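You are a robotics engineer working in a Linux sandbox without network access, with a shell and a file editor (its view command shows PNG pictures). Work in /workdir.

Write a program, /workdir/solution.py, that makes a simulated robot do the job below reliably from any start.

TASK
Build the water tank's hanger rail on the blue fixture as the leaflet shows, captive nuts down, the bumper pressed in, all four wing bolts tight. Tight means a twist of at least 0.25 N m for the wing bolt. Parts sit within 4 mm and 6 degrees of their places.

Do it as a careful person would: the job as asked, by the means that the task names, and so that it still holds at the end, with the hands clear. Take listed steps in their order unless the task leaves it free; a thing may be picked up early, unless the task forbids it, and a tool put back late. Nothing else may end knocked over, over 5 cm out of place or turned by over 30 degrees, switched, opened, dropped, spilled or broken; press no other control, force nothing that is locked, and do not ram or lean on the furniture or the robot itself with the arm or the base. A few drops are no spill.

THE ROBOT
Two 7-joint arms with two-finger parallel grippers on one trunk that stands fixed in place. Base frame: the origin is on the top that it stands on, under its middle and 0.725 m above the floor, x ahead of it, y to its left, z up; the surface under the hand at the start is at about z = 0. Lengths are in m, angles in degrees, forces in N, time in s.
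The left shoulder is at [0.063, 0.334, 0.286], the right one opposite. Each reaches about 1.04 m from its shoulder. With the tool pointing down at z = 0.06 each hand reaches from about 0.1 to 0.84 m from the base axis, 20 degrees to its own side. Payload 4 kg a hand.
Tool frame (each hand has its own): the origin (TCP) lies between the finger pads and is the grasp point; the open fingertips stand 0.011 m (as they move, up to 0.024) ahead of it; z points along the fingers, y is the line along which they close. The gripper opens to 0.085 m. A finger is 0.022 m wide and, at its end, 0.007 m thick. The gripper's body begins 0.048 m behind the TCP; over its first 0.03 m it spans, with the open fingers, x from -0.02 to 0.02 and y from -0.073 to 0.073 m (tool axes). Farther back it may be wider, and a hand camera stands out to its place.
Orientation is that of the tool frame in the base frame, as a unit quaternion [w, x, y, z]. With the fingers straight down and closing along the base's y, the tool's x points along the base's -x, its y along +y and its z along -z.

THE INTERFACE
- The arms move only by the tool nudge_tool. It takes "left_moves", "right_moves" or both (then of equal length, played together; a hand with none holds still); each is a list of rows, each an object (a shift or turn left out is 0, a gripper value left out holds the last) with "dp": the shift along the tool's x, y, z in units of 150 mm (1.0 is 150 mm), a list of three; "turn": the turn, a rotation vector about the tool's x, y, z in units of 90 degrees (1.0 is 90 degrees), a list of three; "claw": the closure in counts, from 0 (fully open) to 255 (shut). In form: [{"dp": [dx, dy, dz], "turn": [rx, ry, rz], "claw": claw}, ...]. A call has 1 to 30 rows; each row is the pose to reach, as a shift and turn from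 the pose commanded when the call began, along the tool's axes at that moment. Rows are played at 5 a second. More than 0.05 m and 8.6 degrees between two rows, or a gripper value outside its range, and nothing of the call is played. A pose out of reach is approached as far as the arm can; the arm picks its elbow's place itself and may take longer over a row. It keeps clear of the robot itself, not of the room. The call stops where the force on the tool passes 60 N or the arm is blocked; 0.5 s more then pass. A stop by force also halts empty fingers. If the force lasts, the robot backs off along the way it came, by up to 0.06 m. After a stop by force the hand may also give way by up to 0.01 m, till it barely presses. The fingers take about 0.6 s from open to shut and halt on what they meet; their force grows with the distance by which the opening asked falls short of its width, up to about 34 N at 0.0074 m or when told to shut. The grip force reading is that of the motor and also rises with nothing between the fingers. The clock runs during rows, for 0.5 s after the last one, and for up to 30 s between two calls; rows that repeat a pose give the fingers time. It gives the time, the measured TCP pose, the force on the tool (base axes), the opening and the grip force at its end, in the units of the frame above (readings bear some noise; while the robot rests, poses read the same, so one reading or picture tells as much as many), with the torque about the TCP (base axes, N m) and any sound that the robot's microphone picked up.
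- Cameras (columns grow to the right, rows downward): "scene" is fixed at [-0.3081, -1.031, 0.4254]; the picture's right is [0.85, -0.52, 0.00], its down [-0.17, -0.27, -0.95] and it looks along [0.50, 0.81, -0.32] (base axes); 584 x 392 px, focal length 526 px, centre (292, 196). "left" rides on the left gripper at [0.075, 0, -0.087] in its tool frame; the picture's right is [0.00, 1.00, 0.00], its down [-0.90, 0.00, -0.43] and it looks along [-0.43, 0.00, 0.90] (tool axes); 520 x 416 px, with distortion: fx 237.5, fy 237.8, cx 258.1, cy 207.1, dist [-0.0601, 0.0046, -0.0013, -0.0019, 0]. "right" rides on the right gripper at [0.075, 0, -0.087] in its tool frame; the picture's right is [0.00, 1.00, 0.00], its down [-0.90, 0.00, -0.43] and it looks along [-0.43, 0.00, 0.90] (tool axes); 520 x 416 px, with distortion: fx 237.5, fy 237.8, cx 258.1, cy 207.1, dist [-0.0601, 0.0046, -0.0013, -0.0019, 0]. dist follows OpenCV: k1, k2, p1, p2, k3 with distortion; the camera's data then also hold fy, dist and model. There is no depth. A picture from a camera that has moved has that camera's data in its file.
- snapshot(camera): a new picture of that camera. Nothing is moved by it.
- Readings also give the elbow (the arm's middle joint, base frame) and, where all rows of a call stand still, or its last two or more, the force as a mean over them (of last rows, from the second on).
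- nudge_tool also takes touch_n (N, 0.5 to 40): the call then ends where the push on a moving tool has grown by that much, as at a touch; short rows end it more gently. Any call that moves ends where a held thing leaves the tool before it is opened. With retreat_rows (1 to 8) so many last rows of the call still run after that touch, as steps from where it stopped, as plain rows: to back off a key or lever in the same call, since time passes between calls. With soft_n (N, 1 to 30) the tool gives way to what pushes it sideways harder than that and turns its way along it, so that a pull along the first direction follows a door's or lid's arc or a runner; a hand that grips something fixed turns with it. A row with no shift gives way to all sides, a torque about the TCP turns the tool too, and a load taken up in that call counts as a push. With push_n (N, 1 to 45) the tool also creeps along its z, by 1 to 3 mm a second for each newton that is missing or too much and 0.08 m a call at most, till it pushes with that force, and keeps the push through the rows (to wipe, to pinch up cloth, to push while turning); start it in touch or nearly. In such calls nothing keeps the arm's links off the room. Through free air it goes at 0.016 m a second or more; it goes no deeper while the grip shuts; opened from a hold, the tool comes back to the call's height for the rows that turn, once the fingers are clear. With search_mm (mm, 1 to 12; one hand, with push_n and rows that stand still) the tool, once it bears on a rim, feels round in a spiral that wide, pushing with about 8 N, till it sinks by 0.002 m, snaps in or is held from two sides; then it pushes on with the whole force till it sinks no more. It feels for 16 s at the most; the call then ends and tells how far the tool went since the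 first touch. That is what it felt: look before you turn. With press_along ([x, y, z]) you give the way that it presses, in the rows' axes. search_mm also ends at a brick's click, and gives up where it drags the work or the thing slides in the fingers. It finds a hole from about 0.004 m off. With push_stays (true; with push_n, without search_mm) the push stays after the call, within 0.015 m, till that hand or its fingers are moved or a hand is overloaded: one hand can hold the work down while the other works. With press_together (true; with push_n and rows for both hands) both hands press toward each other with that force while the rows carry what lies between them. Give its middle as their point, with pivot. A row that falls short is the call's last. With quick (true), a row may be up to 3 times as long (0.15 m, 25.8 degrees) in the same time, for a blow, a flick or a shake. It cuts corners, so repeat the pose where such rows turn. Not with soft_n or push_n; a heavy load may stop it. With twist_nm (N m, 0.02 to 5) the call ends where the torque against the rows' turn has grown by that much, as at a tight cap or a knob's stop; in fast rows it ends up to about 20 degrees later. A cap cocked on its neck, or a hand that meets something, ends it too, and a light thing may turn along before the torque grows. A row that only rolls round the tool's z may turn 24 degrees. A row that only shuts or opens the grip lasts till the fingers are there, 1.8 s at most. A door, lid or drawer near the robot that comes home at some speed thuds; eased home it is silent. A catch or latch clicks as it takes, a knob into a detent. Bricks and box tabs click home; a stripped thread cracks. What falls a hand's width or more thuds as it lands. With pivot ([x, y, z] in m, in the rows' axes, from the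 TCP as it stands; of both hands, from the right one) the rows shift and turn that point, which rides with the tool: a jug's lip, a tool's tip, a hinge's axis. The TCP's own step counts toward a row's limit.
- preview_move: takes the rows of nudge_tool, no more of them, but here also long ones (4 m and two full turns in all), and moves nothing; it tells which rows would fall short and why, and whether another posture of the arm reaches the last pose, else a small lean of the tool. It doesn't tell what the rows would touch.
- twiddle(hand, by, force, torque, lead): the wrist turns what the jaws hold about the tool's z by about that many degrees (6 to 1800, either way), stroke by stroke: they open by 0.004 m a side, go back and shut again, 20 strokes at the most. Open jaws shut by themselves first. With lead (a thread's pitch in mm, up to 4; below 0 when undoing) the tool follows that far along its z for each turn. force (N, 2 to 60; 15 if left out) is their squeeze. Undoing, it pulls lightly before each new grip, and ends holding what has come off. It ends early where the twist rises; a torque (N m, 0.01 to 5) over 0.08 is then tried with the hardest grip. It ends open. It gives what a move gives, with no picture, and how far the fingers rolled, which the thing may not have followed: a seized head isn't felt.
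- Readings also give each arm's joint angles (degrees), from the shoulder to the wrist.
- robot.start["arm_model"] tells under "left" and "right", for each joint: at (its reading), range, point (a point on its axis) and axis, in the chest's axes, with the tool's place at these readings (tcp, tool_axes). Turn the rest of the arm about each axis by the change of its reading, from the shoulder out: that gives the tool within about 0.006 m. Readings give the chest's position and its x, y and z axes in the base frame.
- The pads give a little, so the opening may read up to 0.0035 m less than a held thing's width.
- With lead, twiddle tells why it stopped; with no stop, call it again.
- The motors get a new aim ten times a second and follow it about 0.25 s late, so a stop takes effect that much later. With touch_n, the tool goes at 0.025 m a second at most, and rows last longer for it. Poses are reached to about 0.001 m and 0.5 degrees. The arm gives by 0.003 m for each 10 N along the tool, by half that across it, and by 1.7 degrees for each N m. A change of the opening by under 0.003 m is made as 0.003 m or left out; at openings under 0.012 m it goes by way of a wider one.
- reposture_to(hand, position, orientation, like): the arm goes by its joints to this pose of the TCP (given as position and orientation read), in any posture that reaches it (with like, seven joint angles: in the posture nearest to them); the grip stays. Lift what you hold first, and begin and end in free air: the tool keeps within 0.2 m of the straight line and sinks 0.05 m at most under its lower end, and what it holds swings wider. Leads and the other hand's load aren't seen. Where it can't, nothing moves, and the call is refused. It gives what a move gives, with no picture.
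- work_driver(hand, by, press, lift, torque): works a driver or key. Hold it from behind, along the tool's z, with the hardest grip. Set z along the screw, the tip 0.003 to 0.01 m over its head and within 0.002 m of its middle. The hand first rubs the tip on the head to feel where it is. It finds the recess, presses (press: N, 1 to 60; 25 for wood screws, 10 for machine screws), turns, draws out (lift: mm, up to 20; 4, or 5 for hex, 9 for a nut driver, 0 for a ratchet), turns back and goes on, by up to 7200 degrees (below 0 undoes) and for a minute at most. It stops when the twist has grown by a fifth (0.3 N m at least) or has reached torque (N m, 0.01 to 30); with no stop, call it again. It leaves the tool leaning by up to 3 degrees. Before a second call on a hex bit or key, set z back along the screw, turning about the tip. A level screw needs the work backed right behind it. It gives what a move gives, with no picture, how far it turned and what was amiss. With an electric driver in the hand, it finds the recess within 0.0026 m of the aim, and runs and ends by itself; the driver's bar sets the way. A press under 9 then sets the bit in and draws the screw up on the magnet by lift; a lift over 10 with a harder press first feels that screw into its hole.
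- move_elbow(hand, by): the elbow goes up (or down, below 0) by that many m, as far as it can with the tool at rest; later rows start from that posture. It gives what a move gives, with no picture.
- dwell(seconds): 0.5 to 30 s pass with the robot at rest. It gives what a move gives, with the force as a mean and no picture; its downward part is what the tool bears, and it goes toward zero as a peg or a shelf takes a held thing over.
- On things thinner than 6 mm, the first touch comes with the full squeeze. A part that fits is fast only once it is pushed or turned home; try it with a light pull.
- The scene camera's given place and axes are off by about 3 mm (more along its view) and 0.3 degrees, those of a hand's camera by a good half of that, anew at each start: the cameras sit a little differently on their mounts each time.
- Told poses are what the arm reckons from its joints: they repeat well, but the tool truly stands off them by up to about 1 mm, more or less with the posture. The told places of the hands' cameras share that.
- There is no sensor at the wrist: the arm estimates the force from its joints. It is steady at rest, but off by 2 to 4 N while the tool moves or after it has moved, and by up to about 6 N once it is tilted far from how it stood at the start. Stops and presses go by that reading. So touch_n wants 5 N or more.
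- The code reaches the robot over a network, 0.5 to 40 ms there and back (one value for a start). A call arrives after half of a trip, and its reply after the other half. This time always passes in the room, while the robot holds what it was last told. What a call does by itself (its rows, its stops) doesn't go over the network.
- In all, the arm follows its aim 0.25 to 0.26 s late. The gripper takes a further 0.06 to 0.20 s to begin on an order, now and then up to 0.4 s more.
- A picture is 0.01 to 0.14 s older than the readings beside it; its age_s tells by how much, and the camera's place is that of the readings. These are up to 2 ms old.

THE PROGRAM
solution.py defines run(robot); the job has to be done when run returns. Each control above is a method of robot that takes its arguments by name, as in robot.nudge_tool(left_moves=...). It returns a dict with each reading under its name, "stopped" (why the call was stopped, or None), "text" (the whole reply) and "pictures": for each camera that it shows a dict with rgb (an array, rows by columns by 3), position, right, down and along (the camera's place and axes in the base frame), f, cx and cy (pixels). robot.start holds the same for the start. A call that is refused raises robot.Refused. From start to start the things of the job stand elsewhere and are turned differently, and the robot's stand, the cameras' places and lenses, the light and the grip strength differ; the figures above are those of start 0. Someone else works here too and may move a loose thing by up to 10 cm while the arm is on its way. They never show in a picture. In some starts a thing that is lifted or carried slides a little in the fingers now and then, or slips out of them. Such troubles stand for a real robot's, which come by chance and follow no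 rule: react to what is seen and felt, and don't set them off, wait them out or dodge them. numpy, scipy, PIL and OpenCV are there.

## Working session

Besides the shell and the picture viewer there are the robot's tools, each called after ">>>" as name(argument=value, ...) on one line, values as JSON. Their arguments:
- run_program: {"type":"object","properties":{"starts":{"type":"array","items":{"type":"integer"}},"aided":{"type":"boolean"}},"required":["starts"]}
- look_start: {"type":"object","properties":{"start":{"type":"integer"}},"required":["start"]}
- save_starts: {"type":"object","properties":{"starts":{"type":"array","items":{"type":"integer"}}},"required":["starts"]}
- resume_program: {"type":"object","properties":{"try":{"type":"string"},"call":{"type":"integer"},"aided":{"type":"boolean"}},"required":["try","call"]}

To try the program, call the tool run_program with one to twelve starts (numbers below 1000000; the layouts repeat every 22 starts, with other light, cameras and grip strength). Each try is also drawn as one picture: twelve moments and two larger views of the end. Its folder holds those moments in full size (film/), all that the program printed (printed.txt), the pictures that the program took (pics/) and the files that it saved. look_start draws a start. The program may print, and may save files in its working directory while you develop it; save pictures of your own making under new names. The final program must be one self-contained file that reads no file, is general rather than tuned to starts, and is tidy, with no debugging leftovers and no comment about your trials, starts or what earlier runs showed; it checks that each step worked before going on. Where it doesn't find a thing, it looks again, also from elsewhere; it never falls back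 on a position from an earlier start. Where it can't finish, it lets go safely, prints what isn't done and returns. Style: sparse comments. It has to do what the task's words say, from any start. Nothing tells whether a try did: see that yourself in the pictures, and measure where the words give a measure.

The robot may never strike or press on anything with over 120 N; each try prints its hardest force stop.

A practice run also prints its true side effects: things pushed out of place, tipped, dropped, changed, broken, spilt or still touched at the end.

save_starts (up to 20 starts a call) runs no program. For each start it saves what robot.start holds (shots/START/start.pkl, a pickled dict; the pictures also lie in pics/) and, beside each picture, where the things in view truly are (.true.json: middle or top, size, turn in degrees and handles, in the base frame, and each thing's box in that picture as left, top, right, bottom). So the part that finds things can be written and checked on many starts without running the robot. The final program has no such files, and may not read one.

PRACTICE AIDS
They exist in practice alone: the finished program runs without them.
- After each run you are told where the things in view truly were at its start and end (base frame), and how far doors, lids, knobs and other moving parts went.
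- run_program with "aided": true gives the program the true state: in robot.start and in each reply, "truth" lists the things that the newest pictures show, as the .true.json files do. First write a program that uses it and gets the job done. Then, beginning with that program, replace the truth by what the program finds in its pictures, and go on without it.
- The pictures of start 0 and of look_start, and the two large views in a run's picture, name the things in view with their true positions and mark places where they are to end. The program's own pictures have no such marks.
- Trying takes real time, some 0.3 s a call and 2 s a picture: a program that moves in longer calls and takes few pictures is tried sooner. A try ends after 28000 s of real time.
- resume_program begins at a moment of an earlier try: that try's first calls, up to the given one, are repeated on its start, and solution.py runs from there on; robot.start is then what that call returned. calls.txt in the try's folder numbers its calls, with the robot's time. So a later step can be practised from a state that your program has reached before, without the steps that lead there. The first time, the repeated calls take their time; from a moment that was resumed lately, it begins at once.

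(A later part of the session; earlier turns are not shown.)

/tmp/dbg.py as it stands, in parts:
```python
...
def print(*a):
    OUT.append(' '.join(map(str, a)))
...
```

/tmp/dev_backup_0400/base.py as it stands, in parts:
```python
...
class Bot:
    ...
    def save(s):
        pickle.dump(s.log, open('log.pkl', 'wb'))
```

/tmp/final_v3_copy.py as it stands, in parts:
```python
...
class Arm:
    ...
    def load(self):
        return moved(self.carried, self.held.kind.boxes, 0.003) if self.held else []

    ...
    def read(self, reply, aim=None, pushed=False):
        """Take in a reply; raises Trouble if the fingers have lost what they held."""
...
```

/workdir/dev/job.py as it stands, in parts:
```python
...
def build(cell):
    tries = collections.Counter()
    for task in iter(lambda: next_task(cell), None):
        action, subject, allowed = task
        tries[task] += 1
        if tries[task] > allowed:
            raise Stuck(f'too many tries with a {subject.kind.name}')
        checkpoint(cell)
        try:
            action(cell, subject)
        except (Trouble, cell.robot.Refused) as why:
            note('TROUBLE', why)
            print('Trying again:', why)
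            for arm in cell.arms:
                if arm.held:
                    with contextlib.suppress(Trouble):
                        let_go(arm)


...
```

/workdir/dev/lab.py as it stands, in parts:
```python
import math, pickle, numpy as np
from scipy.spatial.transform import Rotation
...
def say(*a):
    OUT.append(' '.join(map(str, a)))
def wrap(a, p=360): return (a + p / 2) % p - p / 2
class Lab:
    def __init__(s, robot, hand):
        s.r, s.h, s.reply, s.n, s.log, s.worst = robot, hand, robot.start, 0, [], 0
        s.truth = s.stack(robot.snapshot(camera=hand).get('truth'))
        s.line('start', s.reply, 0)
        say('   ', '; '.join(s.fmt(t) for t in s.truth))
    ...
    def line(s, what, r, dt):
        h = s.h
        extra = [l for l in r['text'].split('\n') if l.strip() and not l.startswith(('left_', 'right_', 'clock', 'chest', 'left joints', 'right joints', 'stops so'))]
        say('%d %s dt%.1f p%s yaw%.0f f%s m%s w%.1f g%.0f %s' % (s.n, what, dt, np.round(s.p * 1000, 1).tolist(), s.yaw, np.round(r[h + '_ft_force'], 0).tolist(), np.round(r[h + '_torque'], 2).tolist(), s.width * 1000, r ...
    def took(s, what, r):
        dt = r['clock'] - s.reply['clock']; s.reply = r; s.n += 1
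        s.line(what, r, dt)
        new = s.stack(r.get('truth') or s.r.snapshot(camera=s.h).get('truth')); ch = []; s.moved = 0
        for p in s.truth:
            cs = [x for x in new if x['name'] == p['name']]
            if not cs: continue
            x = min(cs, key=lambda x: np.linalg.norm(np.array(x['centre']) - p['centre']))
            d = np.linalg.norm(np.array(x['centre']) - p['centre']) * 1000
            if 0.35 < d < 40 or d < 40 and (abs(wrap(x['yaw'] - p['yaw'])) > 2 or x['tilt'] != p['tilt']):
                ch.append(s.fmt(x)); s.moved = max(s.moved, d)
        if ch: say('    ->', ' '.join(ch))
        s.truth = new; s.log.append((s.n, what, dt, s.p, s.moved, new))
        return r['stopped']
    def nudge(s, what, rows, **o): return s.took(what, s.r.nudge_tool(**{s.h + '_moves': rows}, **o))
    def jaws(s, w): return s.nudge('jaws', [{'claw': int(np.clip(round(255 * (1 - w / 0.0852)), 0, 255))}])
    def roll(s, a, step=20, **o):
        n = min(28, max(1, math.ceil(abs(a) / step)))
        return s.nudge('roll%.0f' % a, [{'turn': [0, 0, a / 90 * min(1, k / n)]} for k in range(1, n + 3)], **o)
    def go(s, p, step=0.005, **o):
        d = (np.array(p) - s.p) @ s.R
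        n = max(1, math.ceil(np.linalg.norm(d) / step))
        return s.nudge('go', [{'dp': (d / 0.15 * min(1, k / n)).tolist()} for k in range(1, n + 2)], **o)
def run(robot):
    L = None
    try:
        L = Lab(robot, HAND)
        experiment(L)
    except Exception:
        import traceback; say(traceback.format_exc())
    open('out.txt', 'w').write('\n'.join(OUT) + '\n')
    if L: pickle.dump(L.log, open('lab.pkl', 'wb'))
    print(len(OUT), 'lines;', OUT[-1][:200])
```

View /workdir/runs/068_start221/film.png

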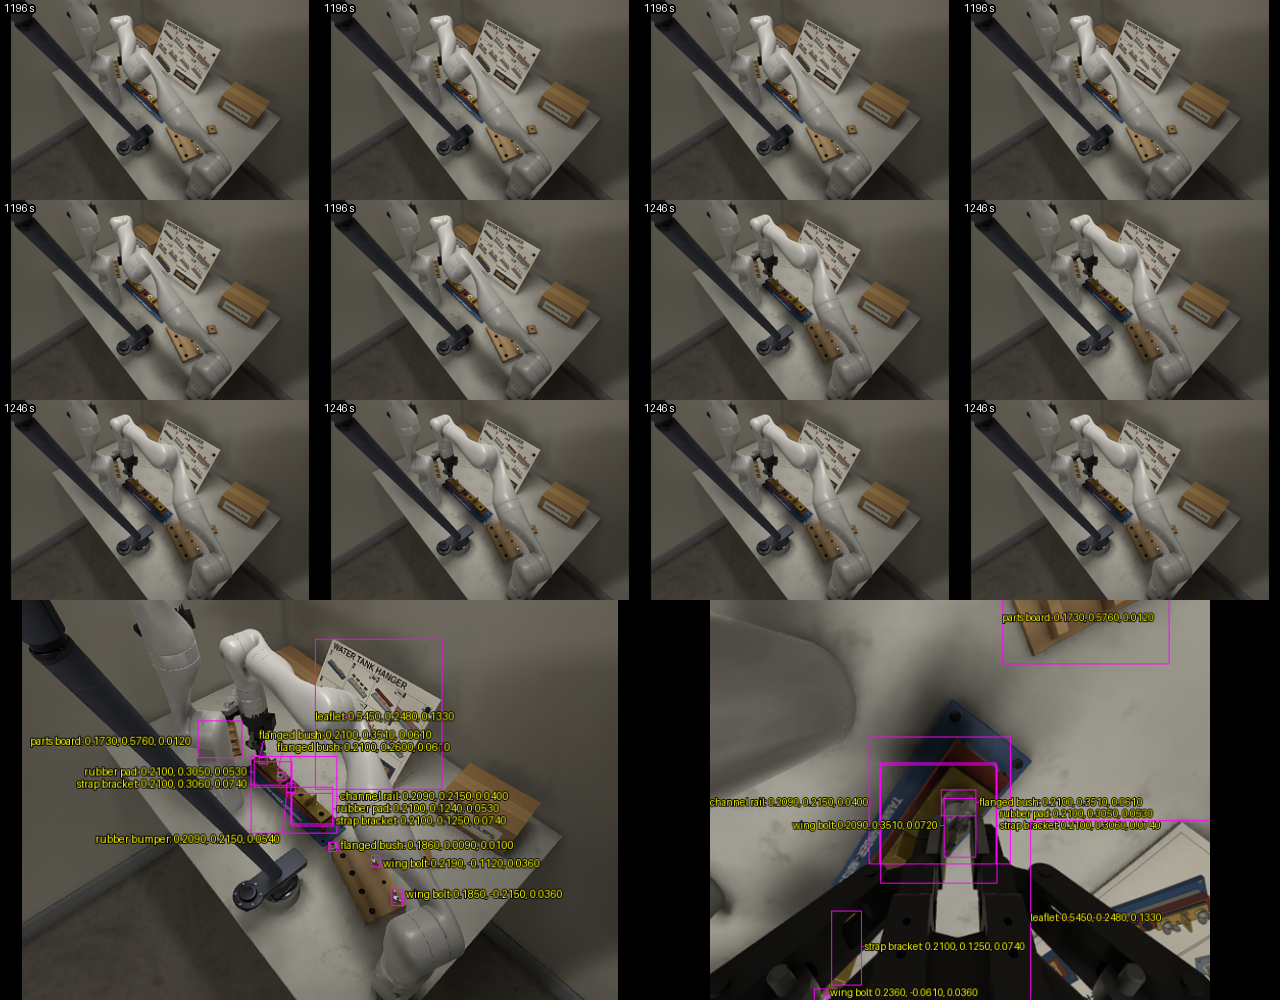

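```bash
cd /workdir; cat > /tmp/d2.py <<'EOF'
import pickle,numpy as np,collections
rows=pickle.load(open('/tmp/dur.pkl','rb'))
R=[]
for run,c,h,dt,back,p,p0,a,b in rows:
    if not a: continue
    bs=[x for x in a if 'bolt' in x['name'] and np.linalg.norm(np.array(x['centre'][:2])*1000-p[:2])<15]
    if not bs: continue
    bo=bs[0]; off=np.array(bo['centre'])*1000-p0
    nb=sum('bolt' in x['name'] and abs(x['centre'][0]-.21)<.01 and x['centre'][2]>.055 for x in a)
    R.append(dict(run=run,c=c,h=h,ex=dt-back,back=back,z=round(bo['centre'][2]*1000),off=round(np.linalg.norm(off[:2])*2)/2,dz=round(off[2]),y=round((p[1]-(215 if p[1]>10 else -185))/45),nb=nb,move=round(np.linalg.norm(p-p0)*2)/2,backr=round(back*2)/2))
print(len(R))
for k in ('z','off','dz','y','h','nb','move','backr'):
    A=collections.defaultdict(list)
    for r in R:
        if k=='z' or r['z']>65: A[r[k]].append(r['ex'])
    print(k,' '.join('%s:%d/%d'%(v,sum(e>0.3 for e in A[v]),len(A[v])) for v in sorted(A)))
for run in sorted({r['run'] for r in R})[-8:]:
    print(run,' '.join('%s%d:%.1f'%(r['h'],r['y'],r['ex']) for r in R if r['run']==run and r['z']>65))
EOF
python3 /tmp/d2.py; grep -n "GRIPS = " -A14 dev/plan.py; grep -n "def tip_ahead" -A25 dev/solids.py
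```

```text
655
z 65:29/63 66:22/86 67:16/81 68:22/75 69:33/88 70:18/80 71:28/73 72:16/76 73:5/33
off 0.0:16/59 0.5:55/218 1.0:52/186 1.5:27/86 2.0:7/29 2.5:2/12 3.0:1/2
dz -50:1/4 -49:0/2 -48:9/28 -47:85/315 -46:65/243
y -3:41/163 -1:37/147 1:43/163 3:39/119
h l:80/321 r:80/271
nb 1:8/30 2:4/27 3:52/192 4:96/343
move 0.0:5/15 0.5:81/249 1.0:58/249 1.5:11/58 2.0:4/19 2.5:0/1 3.5:1/1
backr 3.0:5/9 3.5:109/410 4.0:42/159 4.5:4/14
054_start153 r3:0.0 r3:0.6 r-3:0.9 r1:0.1 r1:0.7 r1:0.0 r1:-0.1 r1:0.0 r1:0.0 r1:-0.0 r1:0.0 r-3:-0.1 r-3:-0.7 r-3:-0.1 r-3:0.9 r-3:0.9 r-3:0.0 r-3:0.1 r-3:0.4 r3:1.3 r3:0.0 r3:0.0 r3:0.5 r3:0.6
059_start206 l-3:1.5 l-1:-0.1 l1:-0.1 l3:-0.1 l1:0.0 l1:1.8 l1:0.0 l1:-0.1 l1:0.1 l1:0.0 l1:0.0 l1:0.0 l1:-0.1 l-1:-0.0 l-1:0.1 l-1:0.1 l-1:0.1 l-1:0.1 l-1:0.0 l-1:0.0 l-1:0.2 l-1:1.0 l-3:0.4 l-3:0.0 l-3:0.4 l-3:0.0 l-3:0.0 l-3:0.1 l-3:0.5 l3:0.0 l3:0.0 l3:1.8 l3:-0.0 l3:0.0 l3:-0.0 l3:0.0
062_start158 r3:0.0 r3:1.0 r1:-0.1 r1:0.0 r-1:1.6 r-3:0.1 r-3:0.1 r-1:-0.1 r-1:0.0 r-1:0.6 r-1:0.4 r-1:2.8 r-1:0.0 r-1:-0.1 r-1:-0.0 r-1:0.0 r1:-0.3 r1:0.5 r1:-0.1 r1:0.2 r1:0.1 r1:0.0 r1:0.1 r1:0.0 r-3:-0.1 r-3:0.0 r-3:0.0 r-3:-0.1 r-3:0.0 r-3:0.8 r-3:0.4 r-3:0.1 r3:1.8 r3:-0.0 r3:0.0 r3:1.1 r3:0.0 r3:0.0 r3:-0.3 r3:0.7
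062_start163 r3:0.0 r3:-0.1 r-1:-0.1 r1:1.1 r1:0.5 r1:-0.0 r1:0.1 r1:0.4 r1:0.0 r1:0.0 r1:-0.0 r-1:0.0 r-1:-0.1 r-1:0.0 r-1:0.0 r-1:0.5 r-1:0.5 r-1:0.0 r-1:0.0 r3:-0.1 r3:0.0 r3:0.0 r3:0.7 r3:-0.0 r3:-0.0 r3:0.5
062_start170 r-3:1.4 r3:0.7 r3:0.0 r1:0.9 r1:-0.1 r1:1.6 r1:0.4 r1:0.1 r1:2.4 r1:0.0 r1:0.0 r1:0.1 r1:1.4 r-3:0.0 r-3:-0.1 r-3:0.0 r-3:-0.1 r-3:1.9 r-3:1.8 r-3:0.1 r-3:0.1 r-3:0.4 r3:0.6 r3:1.0 r3:1.2 r3:1.1 r3:0.0 r3:0.1 r3:1.6
062_start208 l-3:0.1 l-3:0.0 l-1:-0.0 l-1:-0.0 l1:-0.1 l-1:0.6 l-1:0.0 l-1:0.0 l-1:0.1 l-1:0.0 l-1:0.4 l-1:-0.0 l-1:0.5 l1:-0.1 l1:0.4 l1:-0.1 l1:0.0 l1:0.4 l1:0.1 l1:-0.1 l1:0.1 l1:-0.1 l-3:-0.1 l-3:1.4 l-3:1.7 l-3:0.6 l-3:0.0 l-3:0.0 l-3:-0.1 l-3:0.0
062_start211 l-3:0.1 l-3:0.0 l-1:0.1 l-1:0.1 l1:0.0 l1:1.0 l1:0.0 l1:0.8 l1:0.1 l1:0.0 l1:0.0 l1:0.0 l1:0.0 l-1:0.2 l-1:-0.0 l-1:0.1 l-1:0.0 l-1:-0.1 l-1:-0.1 l-1:0.0 l-1:0.0 l-3:0.0 l-3:0.0 l-3:0.5 l-3:0.0 l-3:-0.1 l-3:0.0 l-3:-0.0 l-3:0.1
062_start213 l-3:0.4 l-3:0.0 l-1:0.0 l-1:-0.1 l1:-0.1 l3:-0.3 l3:0.3 l1:-0.1 l1:0.0 l1:-0.1 l1:-0.1 l1:0.0 l1:0.9 l1:0.0 l1:0.1 l1:0.0 l-1:0.0 l-1:-0.0 l-1:-0.0 l-1:0.0 l-1:0.1 l-1:0.1 l-1:0.2 l-1:0.2 l-3:-0.1 l-3:-0.1 l-3:0.1 l-3:0.0 l-3:-0.0 l-3:0.0 l-3:0.0 l-3:-0.1 l3:0.0 l3:0.1 l3:0.1 l3:0.8 l3:0.1 l3:0.1 l3:0.1 l3:0.1
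57:GRIPS = {PLATE: [Grip(40, -5, 5), Grip(58, -2, 5, (90, 270), cost=3), Grip(40, 0, 5, cost=4)],
58-         RAIL: [Grip(50, -12, 3, cost=abs(x) / 8, along=x) for x in (0, 20, -20)],
59-         BUMPER: [Grip(24, 1.5, 12, ROUND)],
60-         PAD: [Grip(40, 1.5, 8, cost=abs(x) / 8, along=x) for x in (0, 25, -25)],
61-         BRACKET: [Grip(4, 14, 34, (90, 270))],
62-         BUSH: [Grip(24, 1.5, 9, ROUND)],
63-         BOLT: [Grip(4.4, 15.5, 25)]}
64-
65-
66-def end_grips(width, low, high, reach):
67-    """Grips near the ends of a long part that lies upside down."""
68-    return [Grip(width, low, high, along=x, frame=FLIP) for x in (reach, -reach)]
69-
70-
71-# Grips for a part that lies the wrong way up; they leave room for the other hand.
72:UNDER_GRIPS = {PLATE: [Grip(40, -3.5, 0, frame=FLIP, deep=20), Grip(58, -3.5, 0, (90, 270), frame=FLIP, deep=12),
73-                       Grip(16.6, 5, 12.5, ROUND, cost=2, frame=FLIP, deep=7)],
74-               RAIL: end_grips(50, -1.5, 15, 55), PAD: end_grips(40, -6.5, 0, 45), BRACKET: end_grips(40, -5, 0, 45),
75-               BUMPER: [Grip(8, 0.8, 5, ROUND, frame=FLIP, deep=7)],
76-               BUSH: [Grip(15, 1.5, 10, ROUND, frame=FLIP, deep=5)],
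77-               BOLT: [Grip(8, 2.5, 35, ROUND, frame=FLIP, deep=4)]}
78-
79-Plan = collections.namedtuple('Plan', 'thing arm grip lean hold start goal end cost')
80-
81-
82-def way_up(tool):
83-    """The steepest way along which open fingers come off a part."""
84-    way = UP - tool[2, 1] * tool[:3, 1]
85-    return way / np.linalg.norm(way)
86-
51:def tip_ahead(width):
52-    """How far the fingertips stand ahead of the TCP at this opening."""
53-    return math.sqrt(0.05715 ** 2 - (width / 2 - 0.0052) ** 2) - 0.0323
54-
55-
56-def finger_boxes(width):
57-    """Pad ends, pads, knuckles, links and palm in the tool frame."""
58-    w, t = 500 * width, 1000 * tip_ahead(width)
59-    spans = [(11, w, w + 7.5, t - 7, t), (11, w, w + 13.5, t - 38, t - 6),
60-             (15, w + 1, w + 32, -50, t - 37), (19.5, min(w, 8), w + 14, -60, t - 39)]
61-    out = [box((-x, x), (s * y0, s * y1), (z0, z1)) for x, y0, y1, z0, z1 in spans for s in (1, -1)]
62-    return out + [box((-20, 20), (-max(68, w + 32), max(68, w + 32)), (-100, -48))]
63-
64-
65-CAMERA = pose((0.075, 0, -0.087), turn('y', -25.5) @ turn('z', 90))
66-HAND_BODY = [(CAMERA @ pose((0, 0, -0.013)), np.array([0.016, 0.016, 0.012])),
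67-             box((36, 68), (-6, 6), (-128, -104)), box((30, 83), (-47, 47), (-166, -142)),
68-             box((-56, -28), (-16, 16), (-123, -82)), box((-32, 32), (-32, 32), (-150, -100))]
69-POLE = [box((-95, 78), (-28, 28), (70, 118)), box((-50, 50), (-50, 50), (0, 75)),
70-        (pose((-0.085, 0, 0.46), turn('y', -13.5)), np.array([0.022, 0.022, 0.37])),
71-        box((-230, -70), (-100, 100), (720, 980))]
72-
73-
74-def hand_boxes(width):
75-    """The hand with the room that each piece of it should be left."""
76-    fingers = finger_boxes(width)
```

```bash
cd /workdir; python3 - <<'EOF'
s=open('dev/lab.py').read()
s=s.replace("import math, pickle, numpy as np","import math, pickle, time, numpy as np")
s=s.replace("s.r, s.h, s.reply, s.n, s.log, s.worst = robot, hand, robot.start, 0, [], 0","s.r, s.h, s.reply, s.n, s.log, s.t0 = robot, hand, robot.start, 0, [], time.time()\n        s.t = s.t0")
s=s.replace("say('%d %s dt%.1f p%s","real, s.t = time.time() - s.t, time.time()\n        say('%d %s dt%.1f r%.1f p%s").replace("(s.n, what, dt, np.round(s.p * 1000, 1)","(s.n, what, dt, real, np.round(s.p * 1000, 1)")
s=s.replace("['yaw'] - p['yaw'])) > 2","['yaw'] - p['yaw'])) > 0.5")
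s=s.replace("def run(robot):","""    def dwell(s, t): return s.took('dwell', s.r.dwell(seconds=t))
    def kicked(s):
        return any(t['centre'][2] > Z + 0.0015 or t['tilt'] > 3 or abs(t['centre'][0] - 0.21) > 0.005 for t in s.truth for k, Z in (('bracket', 0.074), ('bush', 0.061), ('rail', 0.040)) if k in t['name'])
    def over(s, limit): return s.kicked() or time.time() - s.t0 > limit
def run(robot):""")
open('dev/lab.py','w').write(s)
EOF
cat > dev/e3.py <<'EOF'
HAND = 'right'
def experiment(L):
    first = 126
    turned = lambda: 100 - wrap(L.yaw - first + 100)
    c = L.p.copy()
    L.dwell(3)
    L.roll(203 - turned())
    L.dwell(3)
    L.jaws(0.048)
    L.dwell(3)
    L.roll(-turned())
    L.go(c)
    L.jaws(0.014)
    for k in range(10):
        L.roll(20.3)
    L.dwell(3)
    L.dwell(3)
    L.jaws(0.048)
    L.dwell(3)
    L.dwell(3)
    L.roll(-turned())
    L.go(c)
    L.jaws(0.014)
    while not L.over(330):
        L.roll(203 - turned())
        if L.kicked(): break
        L.roll(-turned())
    say('done', L.kicked())
EOF
cat dev/lab.py dev/e3.py > solution.py
```

```text
(no output)
```

>>> resume_program(try="066_start221", call=533, aided=true)

```text
start 221: the program ran to its end; ended at 1301 s after 39 calls; force stops 0; side effects: th bolt2 is still touched; picture: runs/069_start221/film.png
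truly, at the start (base frame, m): welded anchor plate middle [0.229, 0.598, 0.021], turned -116.0 degrees; welded anchor plate middle [0.189, 0.518, 0.021], turned -116.0 degrees; channel rail middle [0.355, 0.246, 0.009], turned -88.0 degrees; rubber pad middle [0.321, 0.529, 0.004], turned -102.0 degrees; strap bracket middle [0.328, -0.036, 0.017], turned -97.0 degrees; rubber pad middle [0.42, 0.565, 0.004], turned -85.0 degrees; strap bracket middle [0.427, -0.111, 0.017], turned -108.0 degrees; flanged bush middle [0.178, -0.042, 0.03], turned -108.0 degrees; flanged bush middle [0.161, -0.094, 0.03], turned -108.0 degrees; flanged bush middle [0.144, -0.145, 0.03], turned -108.0 degrees; flanged bush middle [0.127, -0.196, 0.03], turned -108.0 degrees; wing bolt middle [0.236, -0.062, 0.036], turned -108.0 degrees; wing bolt middle [0.22, -0.113, 0.036], turned -108.0 degrees; wing bolt middle [0.203, -0.164, 0.036], turned -108.0 degrees; wing bolt middle [0.186, -0.216, 0.036], turned -108.0 degrees; rubber bumper middle [0.341, -0.184, 0.021], turned -124.0 degrees
truly, at the end (base frame, m): channel rail middle [0.21, 0.214, 0.04], turned -90.0 degrees; rubber pad middle [0.209, 0.124, 0.053], turned 90.0 degrees; strap bracket middle [0.209, 0.124, 0.074], turned -90.0 degrees; rubber pad middle [0.209, 0.304, 0.053], turned 90.0 degrees; strap bracket middle [0.209, 0.305, 0.074], turned 90.0 degrees; flanged bush middle [0.209, 0.26, 0.061], turned -105.0 degrees; flanged bush middle [0.209, 0.35, 0.061], turned -164.0 degrees; flanged bush middle [0.209, 0.079, 0.061], turned -120.0 degrees; flanged bush middle [0.209, 0.169, 0.061], turned -128.0 degrees; wing bolt middle [0.236, -0.061, 0.036], turned -108.0 degrees; wing bolt middle [0.219, -0.112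, 0.036], turned -108.0 degrees; wing bolt middle [0.21, 0.35, 0.072], turned -78.0 degrees; wing bolt middle [0.185, -0.215, 0.036], turned -108.0 degrees; rubber bumper middle [0.21, 0.214, 0.054], turned 83.0 degrees; parts board middle [0.173, 0.576, 0.012], turned -116.0 degrees; leaflet middle [0.545, 0.248, 0.133], turned -89.0 degrees
63 lines; done False
```

```bash
cd /workdir; cut -c1-220 runs/069_start221/out.txt | tail -n +3 | sed 's/ g[01] $//; s/, /,/g; s/\.0\b//g' | head -150
```

```text
1 dwell dt3.5 r1.5 p[209.4,350.5,119.2] yaw-30 f[0,-1,0] m[0.07,-0.06,-0.17] w14.1
2 roll47 dt1.8 r6.3 p[209.6,350.6,119] yaw-77 f[0,-0,0] m[-0.09,-0.05,-0.1] w14.4
    -> brac(209 305 74|90 t0) bolt(209 351 73|126 t0)
3 dwell dt3.5 r15.1 p[209.6,350.6,119] yaw-77 f[-0,-0,0] m[-0.12,-0.05,-0.1] w14.4
4 jaws dt0.9 r1.5 p[209.6,350.6,119] yaw-77 f[0,-0,0] m[-0.11,-0.05,-0.12] w48.1
5 dwell dt3.5 r1.5 p[209.6,350.6,119] yaw-77 f[0,-0,0] m[-0.11,-0.05,-0.13] w48.1
6 roll-203 dt4.2 r2.1 p[209.2,350.8,119.5] yaw126 f[1,-0,0] m[-0.09,0.11,-0.25] w48.1
7 go dt0.9 r0.5 p[209.9,349.9,119.7] yaw126 f[1,0,1] m[-0.12,0.13,-0.22] w48.1
8 jaws dt1.2 r0.5 p[209.9,350,119.7] yaw126 f[1,0,1] m[-0.12,0.13,-0.22] w14.1
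9 roll20 dt1.3 r0.6 p[209.6,350.3,119] yaw106 f[1,-0,0] m[-0.11,0.11,-0.08] w14.1
10 roll20 dt1.3 r4.7 p[209.4,350.1,119.2] yaw85 f[2,1,-0] m[-0.19,0.3,-0.15] w14.4
    -> bolt(209 351 73|109 t0)
11 roll20 dt1.3 r6.3 p[209.2,350.1,119.1] yaw65 f[2,0,-0] m[-0.09,0.32,-0.14] w14.4
    -> bolt(209 351 73|89 t0)
12 roll20 dt1.3 r6.3 p[208.9,350.1,119.1] yaw45 f[1,-0,-1] m[0.07,0.12,-0.02] w14.4
    -> bolt(209 351 73|69 t0)
13 roll20 dt1.3 r6.5 p[209,349.9,119.1] yaw24 f[-2,-0,-1] m[0.03,-0.14,-0.03] w14.4
    -> pad(210 124 53|90 t0) pad(210 304 53|90 t0) brac(210 305 74|90 t0) bush(210 350 61|-164 t0) bolt(210 351 72|48 t0)
14 roll20 dt1.3 r6.5 p[208.9,350,119.1] yaw4 f[0,3,0] m[0.02,0.31,0] w14.4
    -> bolt(210 351 72|28 t0)
15 roll20 dt1.4 r6.6 p[210.1,350.1,119.5] yaw-16 f[2,0,-1] m[-0.04,0.21,-0.15] w14.4
    -> bolt(210 350 72|8 t0)
16 roll20 dt1.3 r6.2 p[210.1,350,119.3] yaw-37 f[3,0,-1] m[-0.08,0.46,-0.06] w14.4 g2 
    -> bolt(210 350 72|-13 t0)
17 roll20 dt1.3 r5.9 p[210.1,350,119.3] yaw-57 f[1,2,-3] m[-0.35,0.05,-0.13] w14.4
    -> bolt(210 350 72|-33 t0)
18 roll20 dt1.3 r6.3 p[210.1,350,119.2] yaw-77 f[0,-0,-2] m[0.12,-0.09,-0.1] w14.4
    -> bolt(210 350 72|-53 t0)
19 dwell dt3.5 r13.7 p[210.1,350,119.2] yaw-77 f[0,-0,-1] m[0.13,-0.08,-0.11] w14.4
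20 dwell dt3.5 r12.2 p[210.1,350,119.2] yaw-77 f[-0,-0,-1] m[0.13,-0.09,-0.11] w14.4
21 jaws dt1.2 r1.8 p[210.1,350,119.1] yaw-77 f[0,-0,-1] m[0.13,-0.08,-0.13] w48.5
22 dwell dt3.5 r1.5 p[210.1,350,119.2] yaw-77 f[0,-0,-1] m[0.13,-0.08,-0.13] w48.5
23 dwell dt3.5 r1.5 p[210.1,350,119.2] yaw-77 f[0,-0,-1] m[0.13,-0.07,-0.13] w48.5
24 roll-203 dt4.4 r2.1 p[209.7,350.1,118.7] yaw126 f[3,1,-0] m[-0.27,0.39,0] w48.5
25 go dt1 r0.5 p[209.4,350.6,120.3] yaw126 f[3,1,-0] m[-0.24,0.43,-0.02] w48.5
26 jaws dt1.1 r0.5 p[209,350.6,120.3] yaw126 f[3,1,-2] m[-0.27,0.4,-0.02] w14.4
27 roll203 dt4.2 r20.1 p[208.7,351,119.8] yaw-77 f[2,-0,1] m[0.06,0.07,-0.14] w14.8
    -> rail(210 214 40|-90 t0) pad(209 124 53|90 t0) pad(209 304 53|90 t0) brac(209 305 74|90 t0) bush(209 350 61|-164 t0) bolt(210 350 71|127 t0) bump(210 214 54|83 t0)
28 roll-203 dt4.2 r17.9 p[209.2,350.7,120.3] yaw126 f[1,1,-0] m[-0.26,0.15,-0.16] w14.8
    -> bolt(210 350 72|-79 t0)
29 roll203 dt4.2 r18.5 p[208.8,351.1,120.2] yaw-77 f[2,0,-1] m[0.01,0.05,-0.1] w14.8
    -> bolt(210 350 71|128 t0)
30 roll-203 dt4.2 r18.3 p[209.5,350.4,120.1] yaw126 f[2,0,0] m[-0.07,0.24,-0.21] w14.8
    -> bolt(210 350 72|-78 t0)
31 roll203 dt4.2 r19.2 p[209.1,350.9,120.1] yaw-77 f[2,-0,-1] m[-0.11,0.11,-0.16] w14.8
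    -> bolt(210 350 71|127 t0)
32 roll-203 dt4.1 r18.2 p[209.5,350.6,120.3] yaw126 f[1,-1,-1] m[0.01,0.25,-0.19] w14.8
    -> bolt(210 350 72|-78 t0)
33 roll203 dt4.3 r18.9 p[209.1,350.9,120.3] yaw-77 f[2,-0,-2] m[-0.02,0.12,-0.12] w14.8
    -> bolt(210 350 71|127 t0)
34 roll-203 dt4.1 r18.4 p[209.6,350.4,120.2] yaw126 f[2,-0,-1] m[0.06,0.28,-0.19] w14.8
    -> bolt(210 350 72|-78 t0)
35 roll203 dt4.3 r18.4 p[209.2,350.9,120] yaw-77 f[1,1,2] m[-0.21,-0.02,-0.13] w14.8
    -> bolt(210 350 71|128 t0)
36 roll-203 dt4.1 r18.2 p[209.5,350.6,120.2] yaw126 f[-1,-0,2] m[-0.06,-0.25,-0.23] w14.8
    -> bolt(210 350 72|-79 t0)
37 roll203 dt4.2 r19.5 p[209.2,350.8,120.3] yaw-77 f[2,2,-2] m[-0.19,0.09,-0.18] w14.8
    -> bolt(210 350 71|128 t0)
38 roll-203 dt4.2 r19.3 p[209.6,350.6,120.3] yaw126 f[1,-2,-1] m[0.19,0.15,-0.16] w14.8
    -> bolt(210 350 72|-78 t0)
done False
```

```bash
cd /workdir; for d in runs/0[3-6]*; do f=$d/out.txt; [ -f $f ] || f=$d/printed.txt; if grep -q "start_thread" $d/solution.py 2>/dev/null; then n=$(wc -l < $d/calls.txt); echo "$(basename $d) $n $(grep -h "Trying again\|Stopped" $f | grep -v "slipped\|^\*" | sed 's/Trying again: //' | cut -c1-45 | uniq | head -5 | tr '\n' ';')"; fi; done | sed 's/_start/ /' | cut -c1-200
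```

```text
047 121 837 Stopped: too many tries with a wing bolt;
048 121 918 Stopped: too many tries with a wing bolt;
049 121 835 Stopped: no;
050 121 586 Stopped: no;
051 121 858 
052 132 848 
052 133 853 
052 134 844 
052 138 845 
053 121 872 
054 145 862 
054 147 862 
054 149 921 a bush does not lie right;
054 150 869 
054 153 972 the fingers missed a pad;
055 200 841 
055 201 868 
055 202 1011 a bush does not lie right;a place could not be looked at;
055 203 977 a bush does not lie right;
055 204 894 a bracket is not where it should be;
055 205 894 a bush does not lie right;
056 206 252 the fingers missed a pad;Stopped: there is no way to handle a pad;
056 207 878 a bracket is not where it should be;
056 208 871 a bracket is not where it should be;a bush does not lie right;Stopped: too many tries with a bush;
056 209 923 a bush is not in its place;
056 210 853 
056 211 1121 a wing bolt binds before it is down;
056 212 971 a bush does not lie right;
056 213 959 a bush is not in its place;the left hand fell short: None;the fingers missed a bush;Stopped: too many tries with a bush;
059 206 851 
060 206 406 
061 206 342 
062 158 852 
062 163 1068 a pad has shifted;a wing bolt does not lie right;the right hand fell short: stopped in row 6 (;a wing bolt turns without getting tight;Stopped: too many tries with a wing bolt;
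062 170 987 
062 208 859 
062 211 841 
062 213 899 
063 163 1111 
064 214 889 a bush does not lie right;
064 215 1141 a bush does not lie right;a bush is not in its place;
064 216 921 
064 217 1055 a rail is not where it should be;
064 218 324 a pad is not where it should be;Stopped: there is no way to handle a pad;
065 171 393 
065 218 377 
066 219 1157 a bush does not lie right;a bush is not in its place;the left hand fell short: stopped in row 6 (l;a bush does not lie right;Stopped: too many tries with a bush;
066 220 933 a bush does not lie right;
066 221 894 a bush is not in its place;a place could not be looked at;Stopped: too many tries with a bush;
066 222 837 
066 223 785 a bush is not in its place;a bush does not lie right;Stopped: there is no way to handle a bush;
```

```bash
cd /workdir; cat > /tmp/seq.py <<'EOF'
import sys,glob
for run in sys.argv[1:]:
    pics=sorted(int(p.split('/')[-1].split('_')[0]) for p in glob.glob(f'/workdir/runs/{run}/pics/*.png'))[3:]
    calls=[l.split() for l in open(f'/workdir/runs/{run}/calls.txt') if l[0].isdigit()]
    snaps=[k for k,c in enumerate(calls) if c[3]=='snapshot']
    kinds=''.join('v' if calls[k-1][3]=='dwell' else 'h' for k in snaps)
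    import re
    print(run,len(pics),len(snaps),' '.join('%s%d@%d'%(m[0][0],len(m[0]),pics[m.start()]) for m in re.finditer('v+|h+',kinds)))
EOF
python3 /tmp/seq.py 064_start216 066_start222 055_start202 055_start203 055_start205 056_start208 056_start209 056_start212 056_start213 064_start214 064_start215 066_start220 | cut -c1-330
```

```text
064_start216 112 112 v14@4 h1@65 v6@77 h1@106 v6@116 h12@142 v3@221 h12@234 v3@317 h8@329 v3@388 h12@400 v3@478 h28@490
066_start222 98 98 v14@4 h12@65 v3@148 h12@161 v3@243 h8@255 v3@314 h12@326 v3@405 h28@417
055_start202 136 136 v14@5 h6@66 v3@112 h1@126 v6@137 h6@161 v3@202 h12@215 v3@297 h6@309 v3@348 h8@361 v9@425 h9@461 v3@523 h1@535 v15@544 h28@603
055_start203 124 124 v14@3 h12@64 v3@152 h14@164 v3@269 h6@280 v3@318 h5@329 v9@369 h12@405 v9@480 h3@514 v3@535 h28@545
055_start205 110 110 v14@4 h12@65 v3@149 h12@162 v3@253 h6@265 v3@304 h11@317 v9@400 h6@432 v3@473 h28@485
056_start208 194 194 v14@3 h12@66 v3@159 h12@172 v3@259 h1@269 v6@275 h6@298 v3@333 h5@345 v3@384 h3@395 v9@413 h6@446 v9@484 h6@516 v9@554 h3@588 v15@609 h3@663 v21@684 h3@759 v21@781 h3@855 v15@875
056_start209 116 116 v14@3 h12@66 v3@153 h14@165 v3@267 h6@278 v3@314 h14@325 v3@428 h14@438 v9@552 h3@584 v3@603 h15@616
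056_start212 124 124 v14@4 h12@64 v3@147 h14@160 v3@259 h6@271 v3@311 h5@324 v9@365 h9@402 v9@459 h6@491 v3@531 h28@543
056_start213 184 184 v14@3 h3@68 v3@93 h9@105 v3@169 h12@181 v3@267 h6@277 v3@313 h14@325 v3@421 h4@431 v9@456 h12@489 v6@597 h3@620 v12@641 h1@686 v6@707 h3@732 v6@759 h2@780 v12@805 h2@850 v6@876 h1@898 v12@908 h1@953 v6@964 h1@986 v6@996
064_start214 110 110 v14@4 h12@64 v3@147 h12@160 v3@243 h8@255 v3@314 h12@326 v9@407 h3@439 v3@458 h28@469
064_start215 153 153 v14@3 h9@67 v3@130 h3@144 v3@165 h12@177 v3@264 h8@275 v3@339 h3@349 v12@367 h12@413 v9@490 h3@524 v3@545 h19@555 v6@709 h3@732 v3@753 h22@765
066_start220 122 122 v14@3 h6@67 v3@113 h6@127 v6@166 h12@189 v3@272 h8@283 v3@344 h12@355 v9@428 h3@460 v3@478 h3@489 v3@507 h10@519 v3@603 h15@616
```

```bash
cd /workdir; cat > dev/pp.py <<'EOF'
"""pp.py WIDTH run:a:b ... montage of chosen pictures"""
import sys, glob
from PIL import Image, ImageDraw
w=int(sys.argv[1]); pics=[]
for spec in sys.argv[2:]:
    run,a,b=spec.split(':')
    pics+=[p for p in sorted(glob.glob(f'/workdir/runs/{run}/pics/*.png'), key=lambda p: int(p.split('/')[-1].split('_')[0])) if int(a) <= int(p.split('/')[-1].split('_')[0]) <= int(b)]
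n = 1560 // w; h = w * 3 // 5
out = Image.new('RGB', (n * w, h * -(-len(pics) // n)))
for k, p in enumerate(pics):
    im = Image.open(p).convert('RGB').crop((0,0,520,312)).resize((w, h)); ImageDraw.Draw(im).text((4, 4), p.split('/')[3][-3:]+' '+p.split('/')[-1][:-4], fill='red'); out.paste(im, (w * (k % n), h * (k // n)))
out.save('/tmp/a.png'); print(len(pics))
EOF
python3 dev/pp.py 390 055_start202:415:429 055_start203:360:373 055_start205:390:404 056_start212:355:369 064_start214:398:411 064_start215:481:494 066_start220:420:432
```

```text
25
```

View /tmp/a.png

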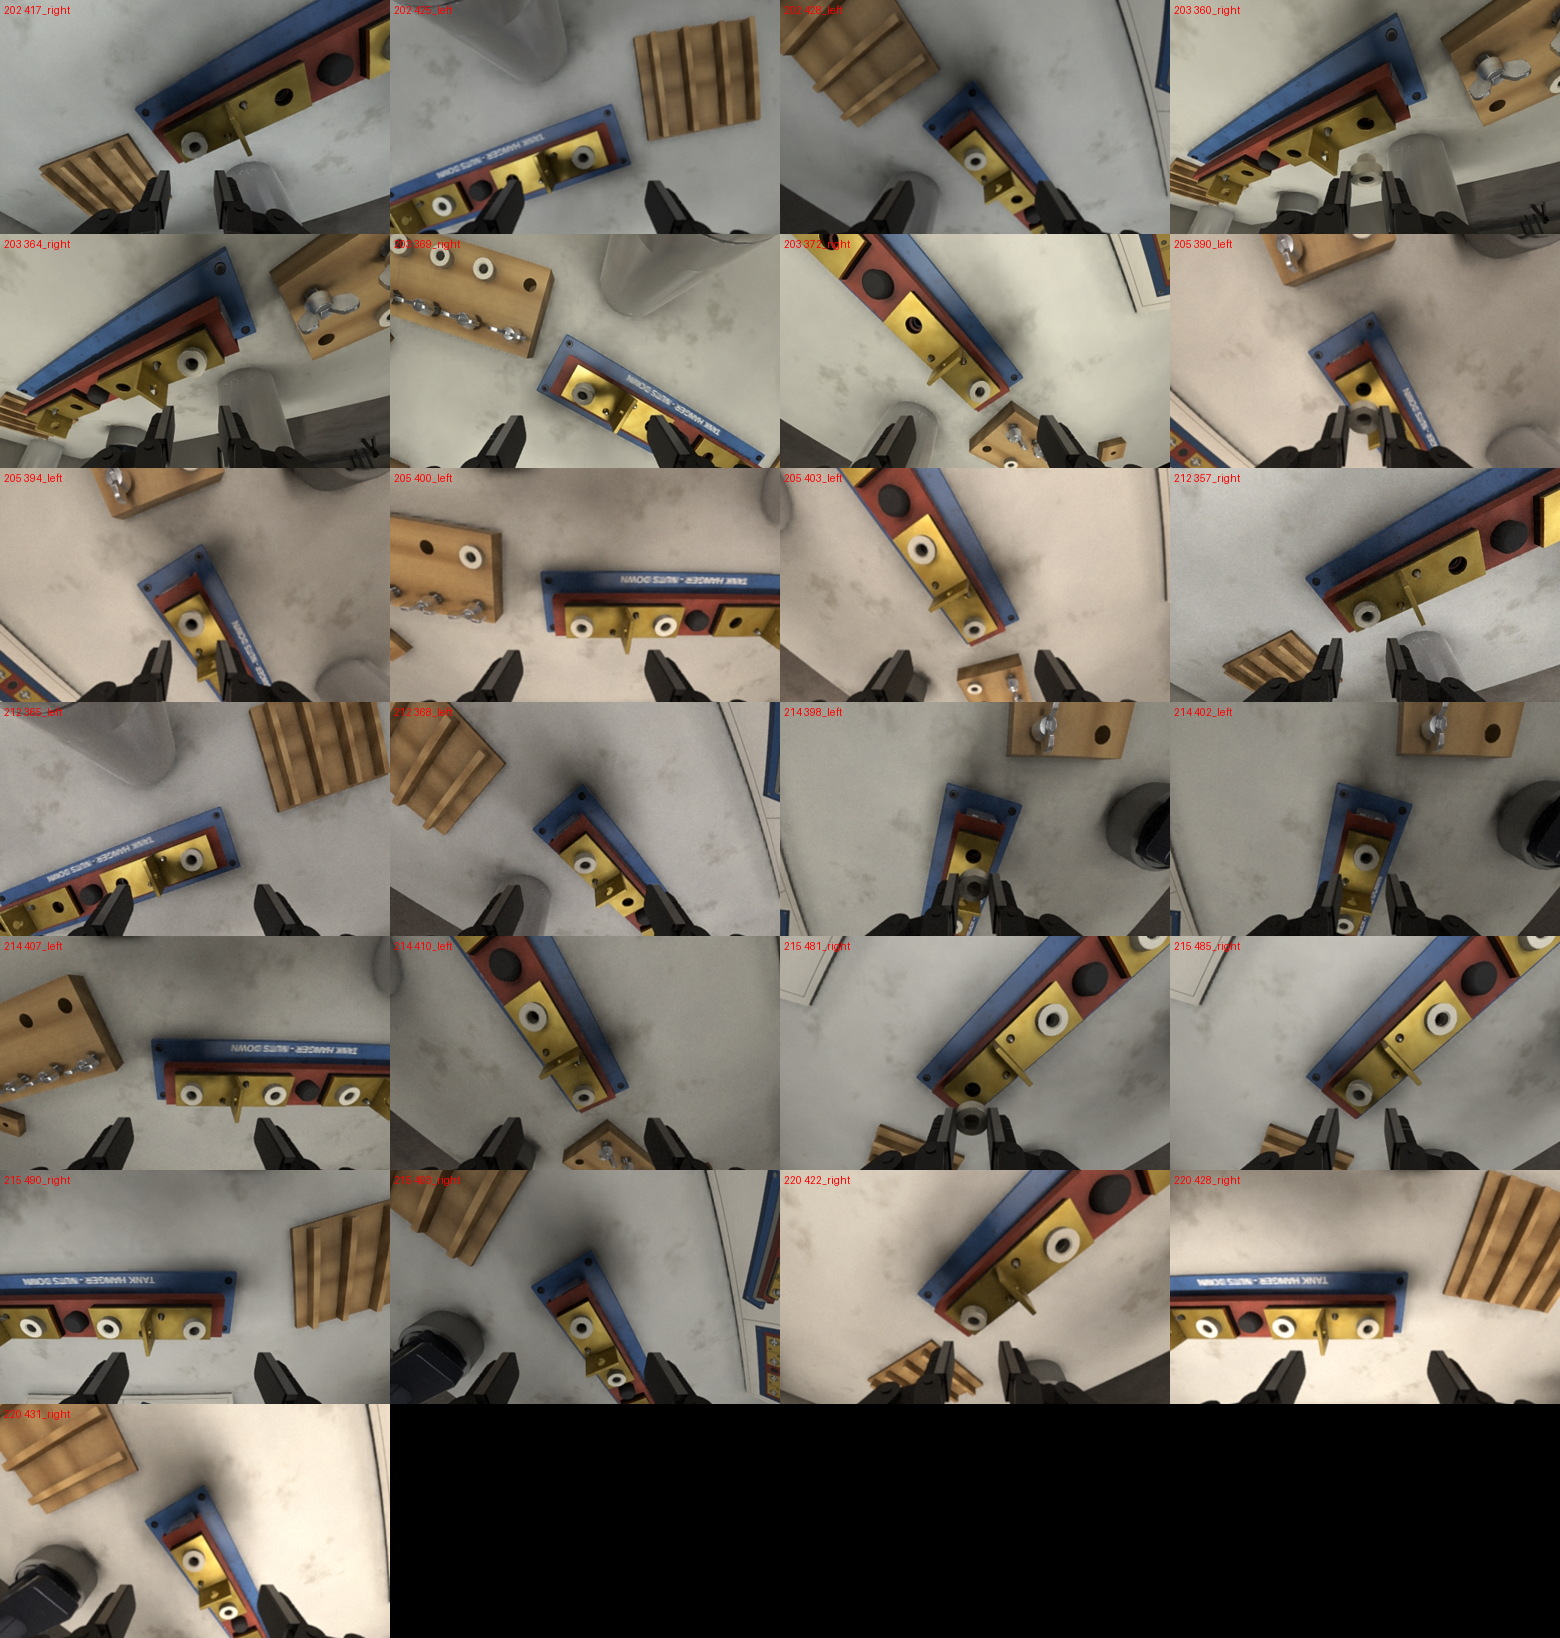

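```bash
cd /workdir; cat > dev/e4.py <<'EOF'
HAND = 'right'
def experiment(L):
    c = L.p.copy()
    def pull(mm):
        L.jaws(0)
        L.go(c + (0, 0, mm / 1000), step=0.002)
        L.go(c + (0, 0, 0.0003), step=0.002)
        L.jaws(0.014)
    L.jaws(0.03)
    L.roll(-150)
    L.go(c)
    L.roll(150)
    L.roll(-180)
    L.go(c)
    L.jaws(0.014)
    pull(3)
    for x in (20, 25, 30, 45):
        n = math.ceil((x + 23) / 24)
        rows = [{'turn': [0, 0, (x + 23) / 90 * k / n]} for k in range(1, n + 1)] + [{'turn': [0, 0, (x + 23) / 90]}, {'turn': [0, 0, x / 90]}]
        L.nudge('start%d' % x, rows)
        L.dwell(1)
        pull(4)
        if L.kicked(): break
    say('done', L.kicked())
EOF
python3 - <<'EOF'
s=open('/workdir/dev/e4.py').read()
s=s.replace("""    L.jaws(0.03)
    L.roll(-150)
    L.go(c)
    L.roll(150)
    L.roll(-180)
""","""    L.jaws(0.048)
    L.roll(-180)
""")
open('/workdir/dev/e4.py','w').write(s)
EOF
cat dev/lab.py dev/e4.py > solution.py
```

```text
(no output)
```

>>> resume_program(try="066_start221", call=533, aided=true)

```text
start 221: the program ran to its end; ended at 1241 s after 33 calls; force stops 0; side effects: none; picture: runs/070_start221/film.png
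truly, at the start (base frame, m): welded anchor plate middle [0.229, 0.598, 0.021], turned -116.0 degrees; welded anchor plate middle [0.189, 0.518, 0.021], turned -116.0 degrees; channel rail middle [0.355, 0.246, 0.009], turned -88.0 degrees; rubber pad middle [0.321, 0.529, 0.004], turned -102.0 degrees; strap bracket middle [0.328, -0.036, 0.017], turned -97.0 degrees; rubber pad middle [0.42, 0.565, 0.004], turned -85.0 degrees; strap bracket middle [0.427, -0.111, 0.017], turned -108.0 degrees; flanged bush middle [0.178, -0.042, 0.03], turned -108.0 degrees; flanged bush middle [0.161, -0.094, 0.03], turned -108.0 degrees; flanged bush middle [0.144, -0.145, 0.03], turned -108.0 degrees; flanged bush middle [0.127, -0.196, 0.03], turned -108.0 degrees; wing bolt middle [0.236, -0.062, 0.036], turned -108.0 degrees; wing bolt middle [0.22, -0.113, 0.036], turned -108.0 degrees; wing bolt middle [0.203, -0.164, 0.036], turned -108.0 degrees; wing bolt middle [0.186, -0.216, 0.036], turned -108.0 degrees; rubber bumper middle [0.341, -0.184, 0.021], turned -124.0 degrees
truly, at the end (base frame, m): channel rail middle [0.211, 0.215, 0.04], turned -90.0 degrees; rubber pad middle [0.21, 0.124, 0.053], turned 90.0 degrees; strap bracket middle [0.21, 0.125, 0.074], turned -90.0 degrees; rubber pad middle [0.21, 0.305, 0.053], turned 90.0 degrees; strap bracket middle [0.21, 0.305, 0.074], turned 90.0 degrees; flanged bush middle [0.211, 0.26, 0.061], turned -105.0 degrees; flanged bush middle [0.21, 0.35, 0.061], turned -166.0 degrees; flanged bush middle [0.21, 0.079, 0.061], turned -120.0 degrees; flanged bush middle [0.21, 0.169, 0.061], turned -129.0 degrees; wing bolt middle [0.236, -0.061, 0.036], turned -108.0 degrees; wing bolt middle [0.21, 0.35, 0.073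], turned 30.0 degrees; wing bolt middle [0.185, -0.215, 0.036], turned -108.0 degrees; rubber bumper middle [0.211, 0.215, 0.054], turned 83.0 degrees; parts board middle [0.173, 0.576, 0.012], turned -116.0 degrees; leaflet middle [0.545, 0.248, 0.133], turned -89.0 degrees
54 lines; done False
```

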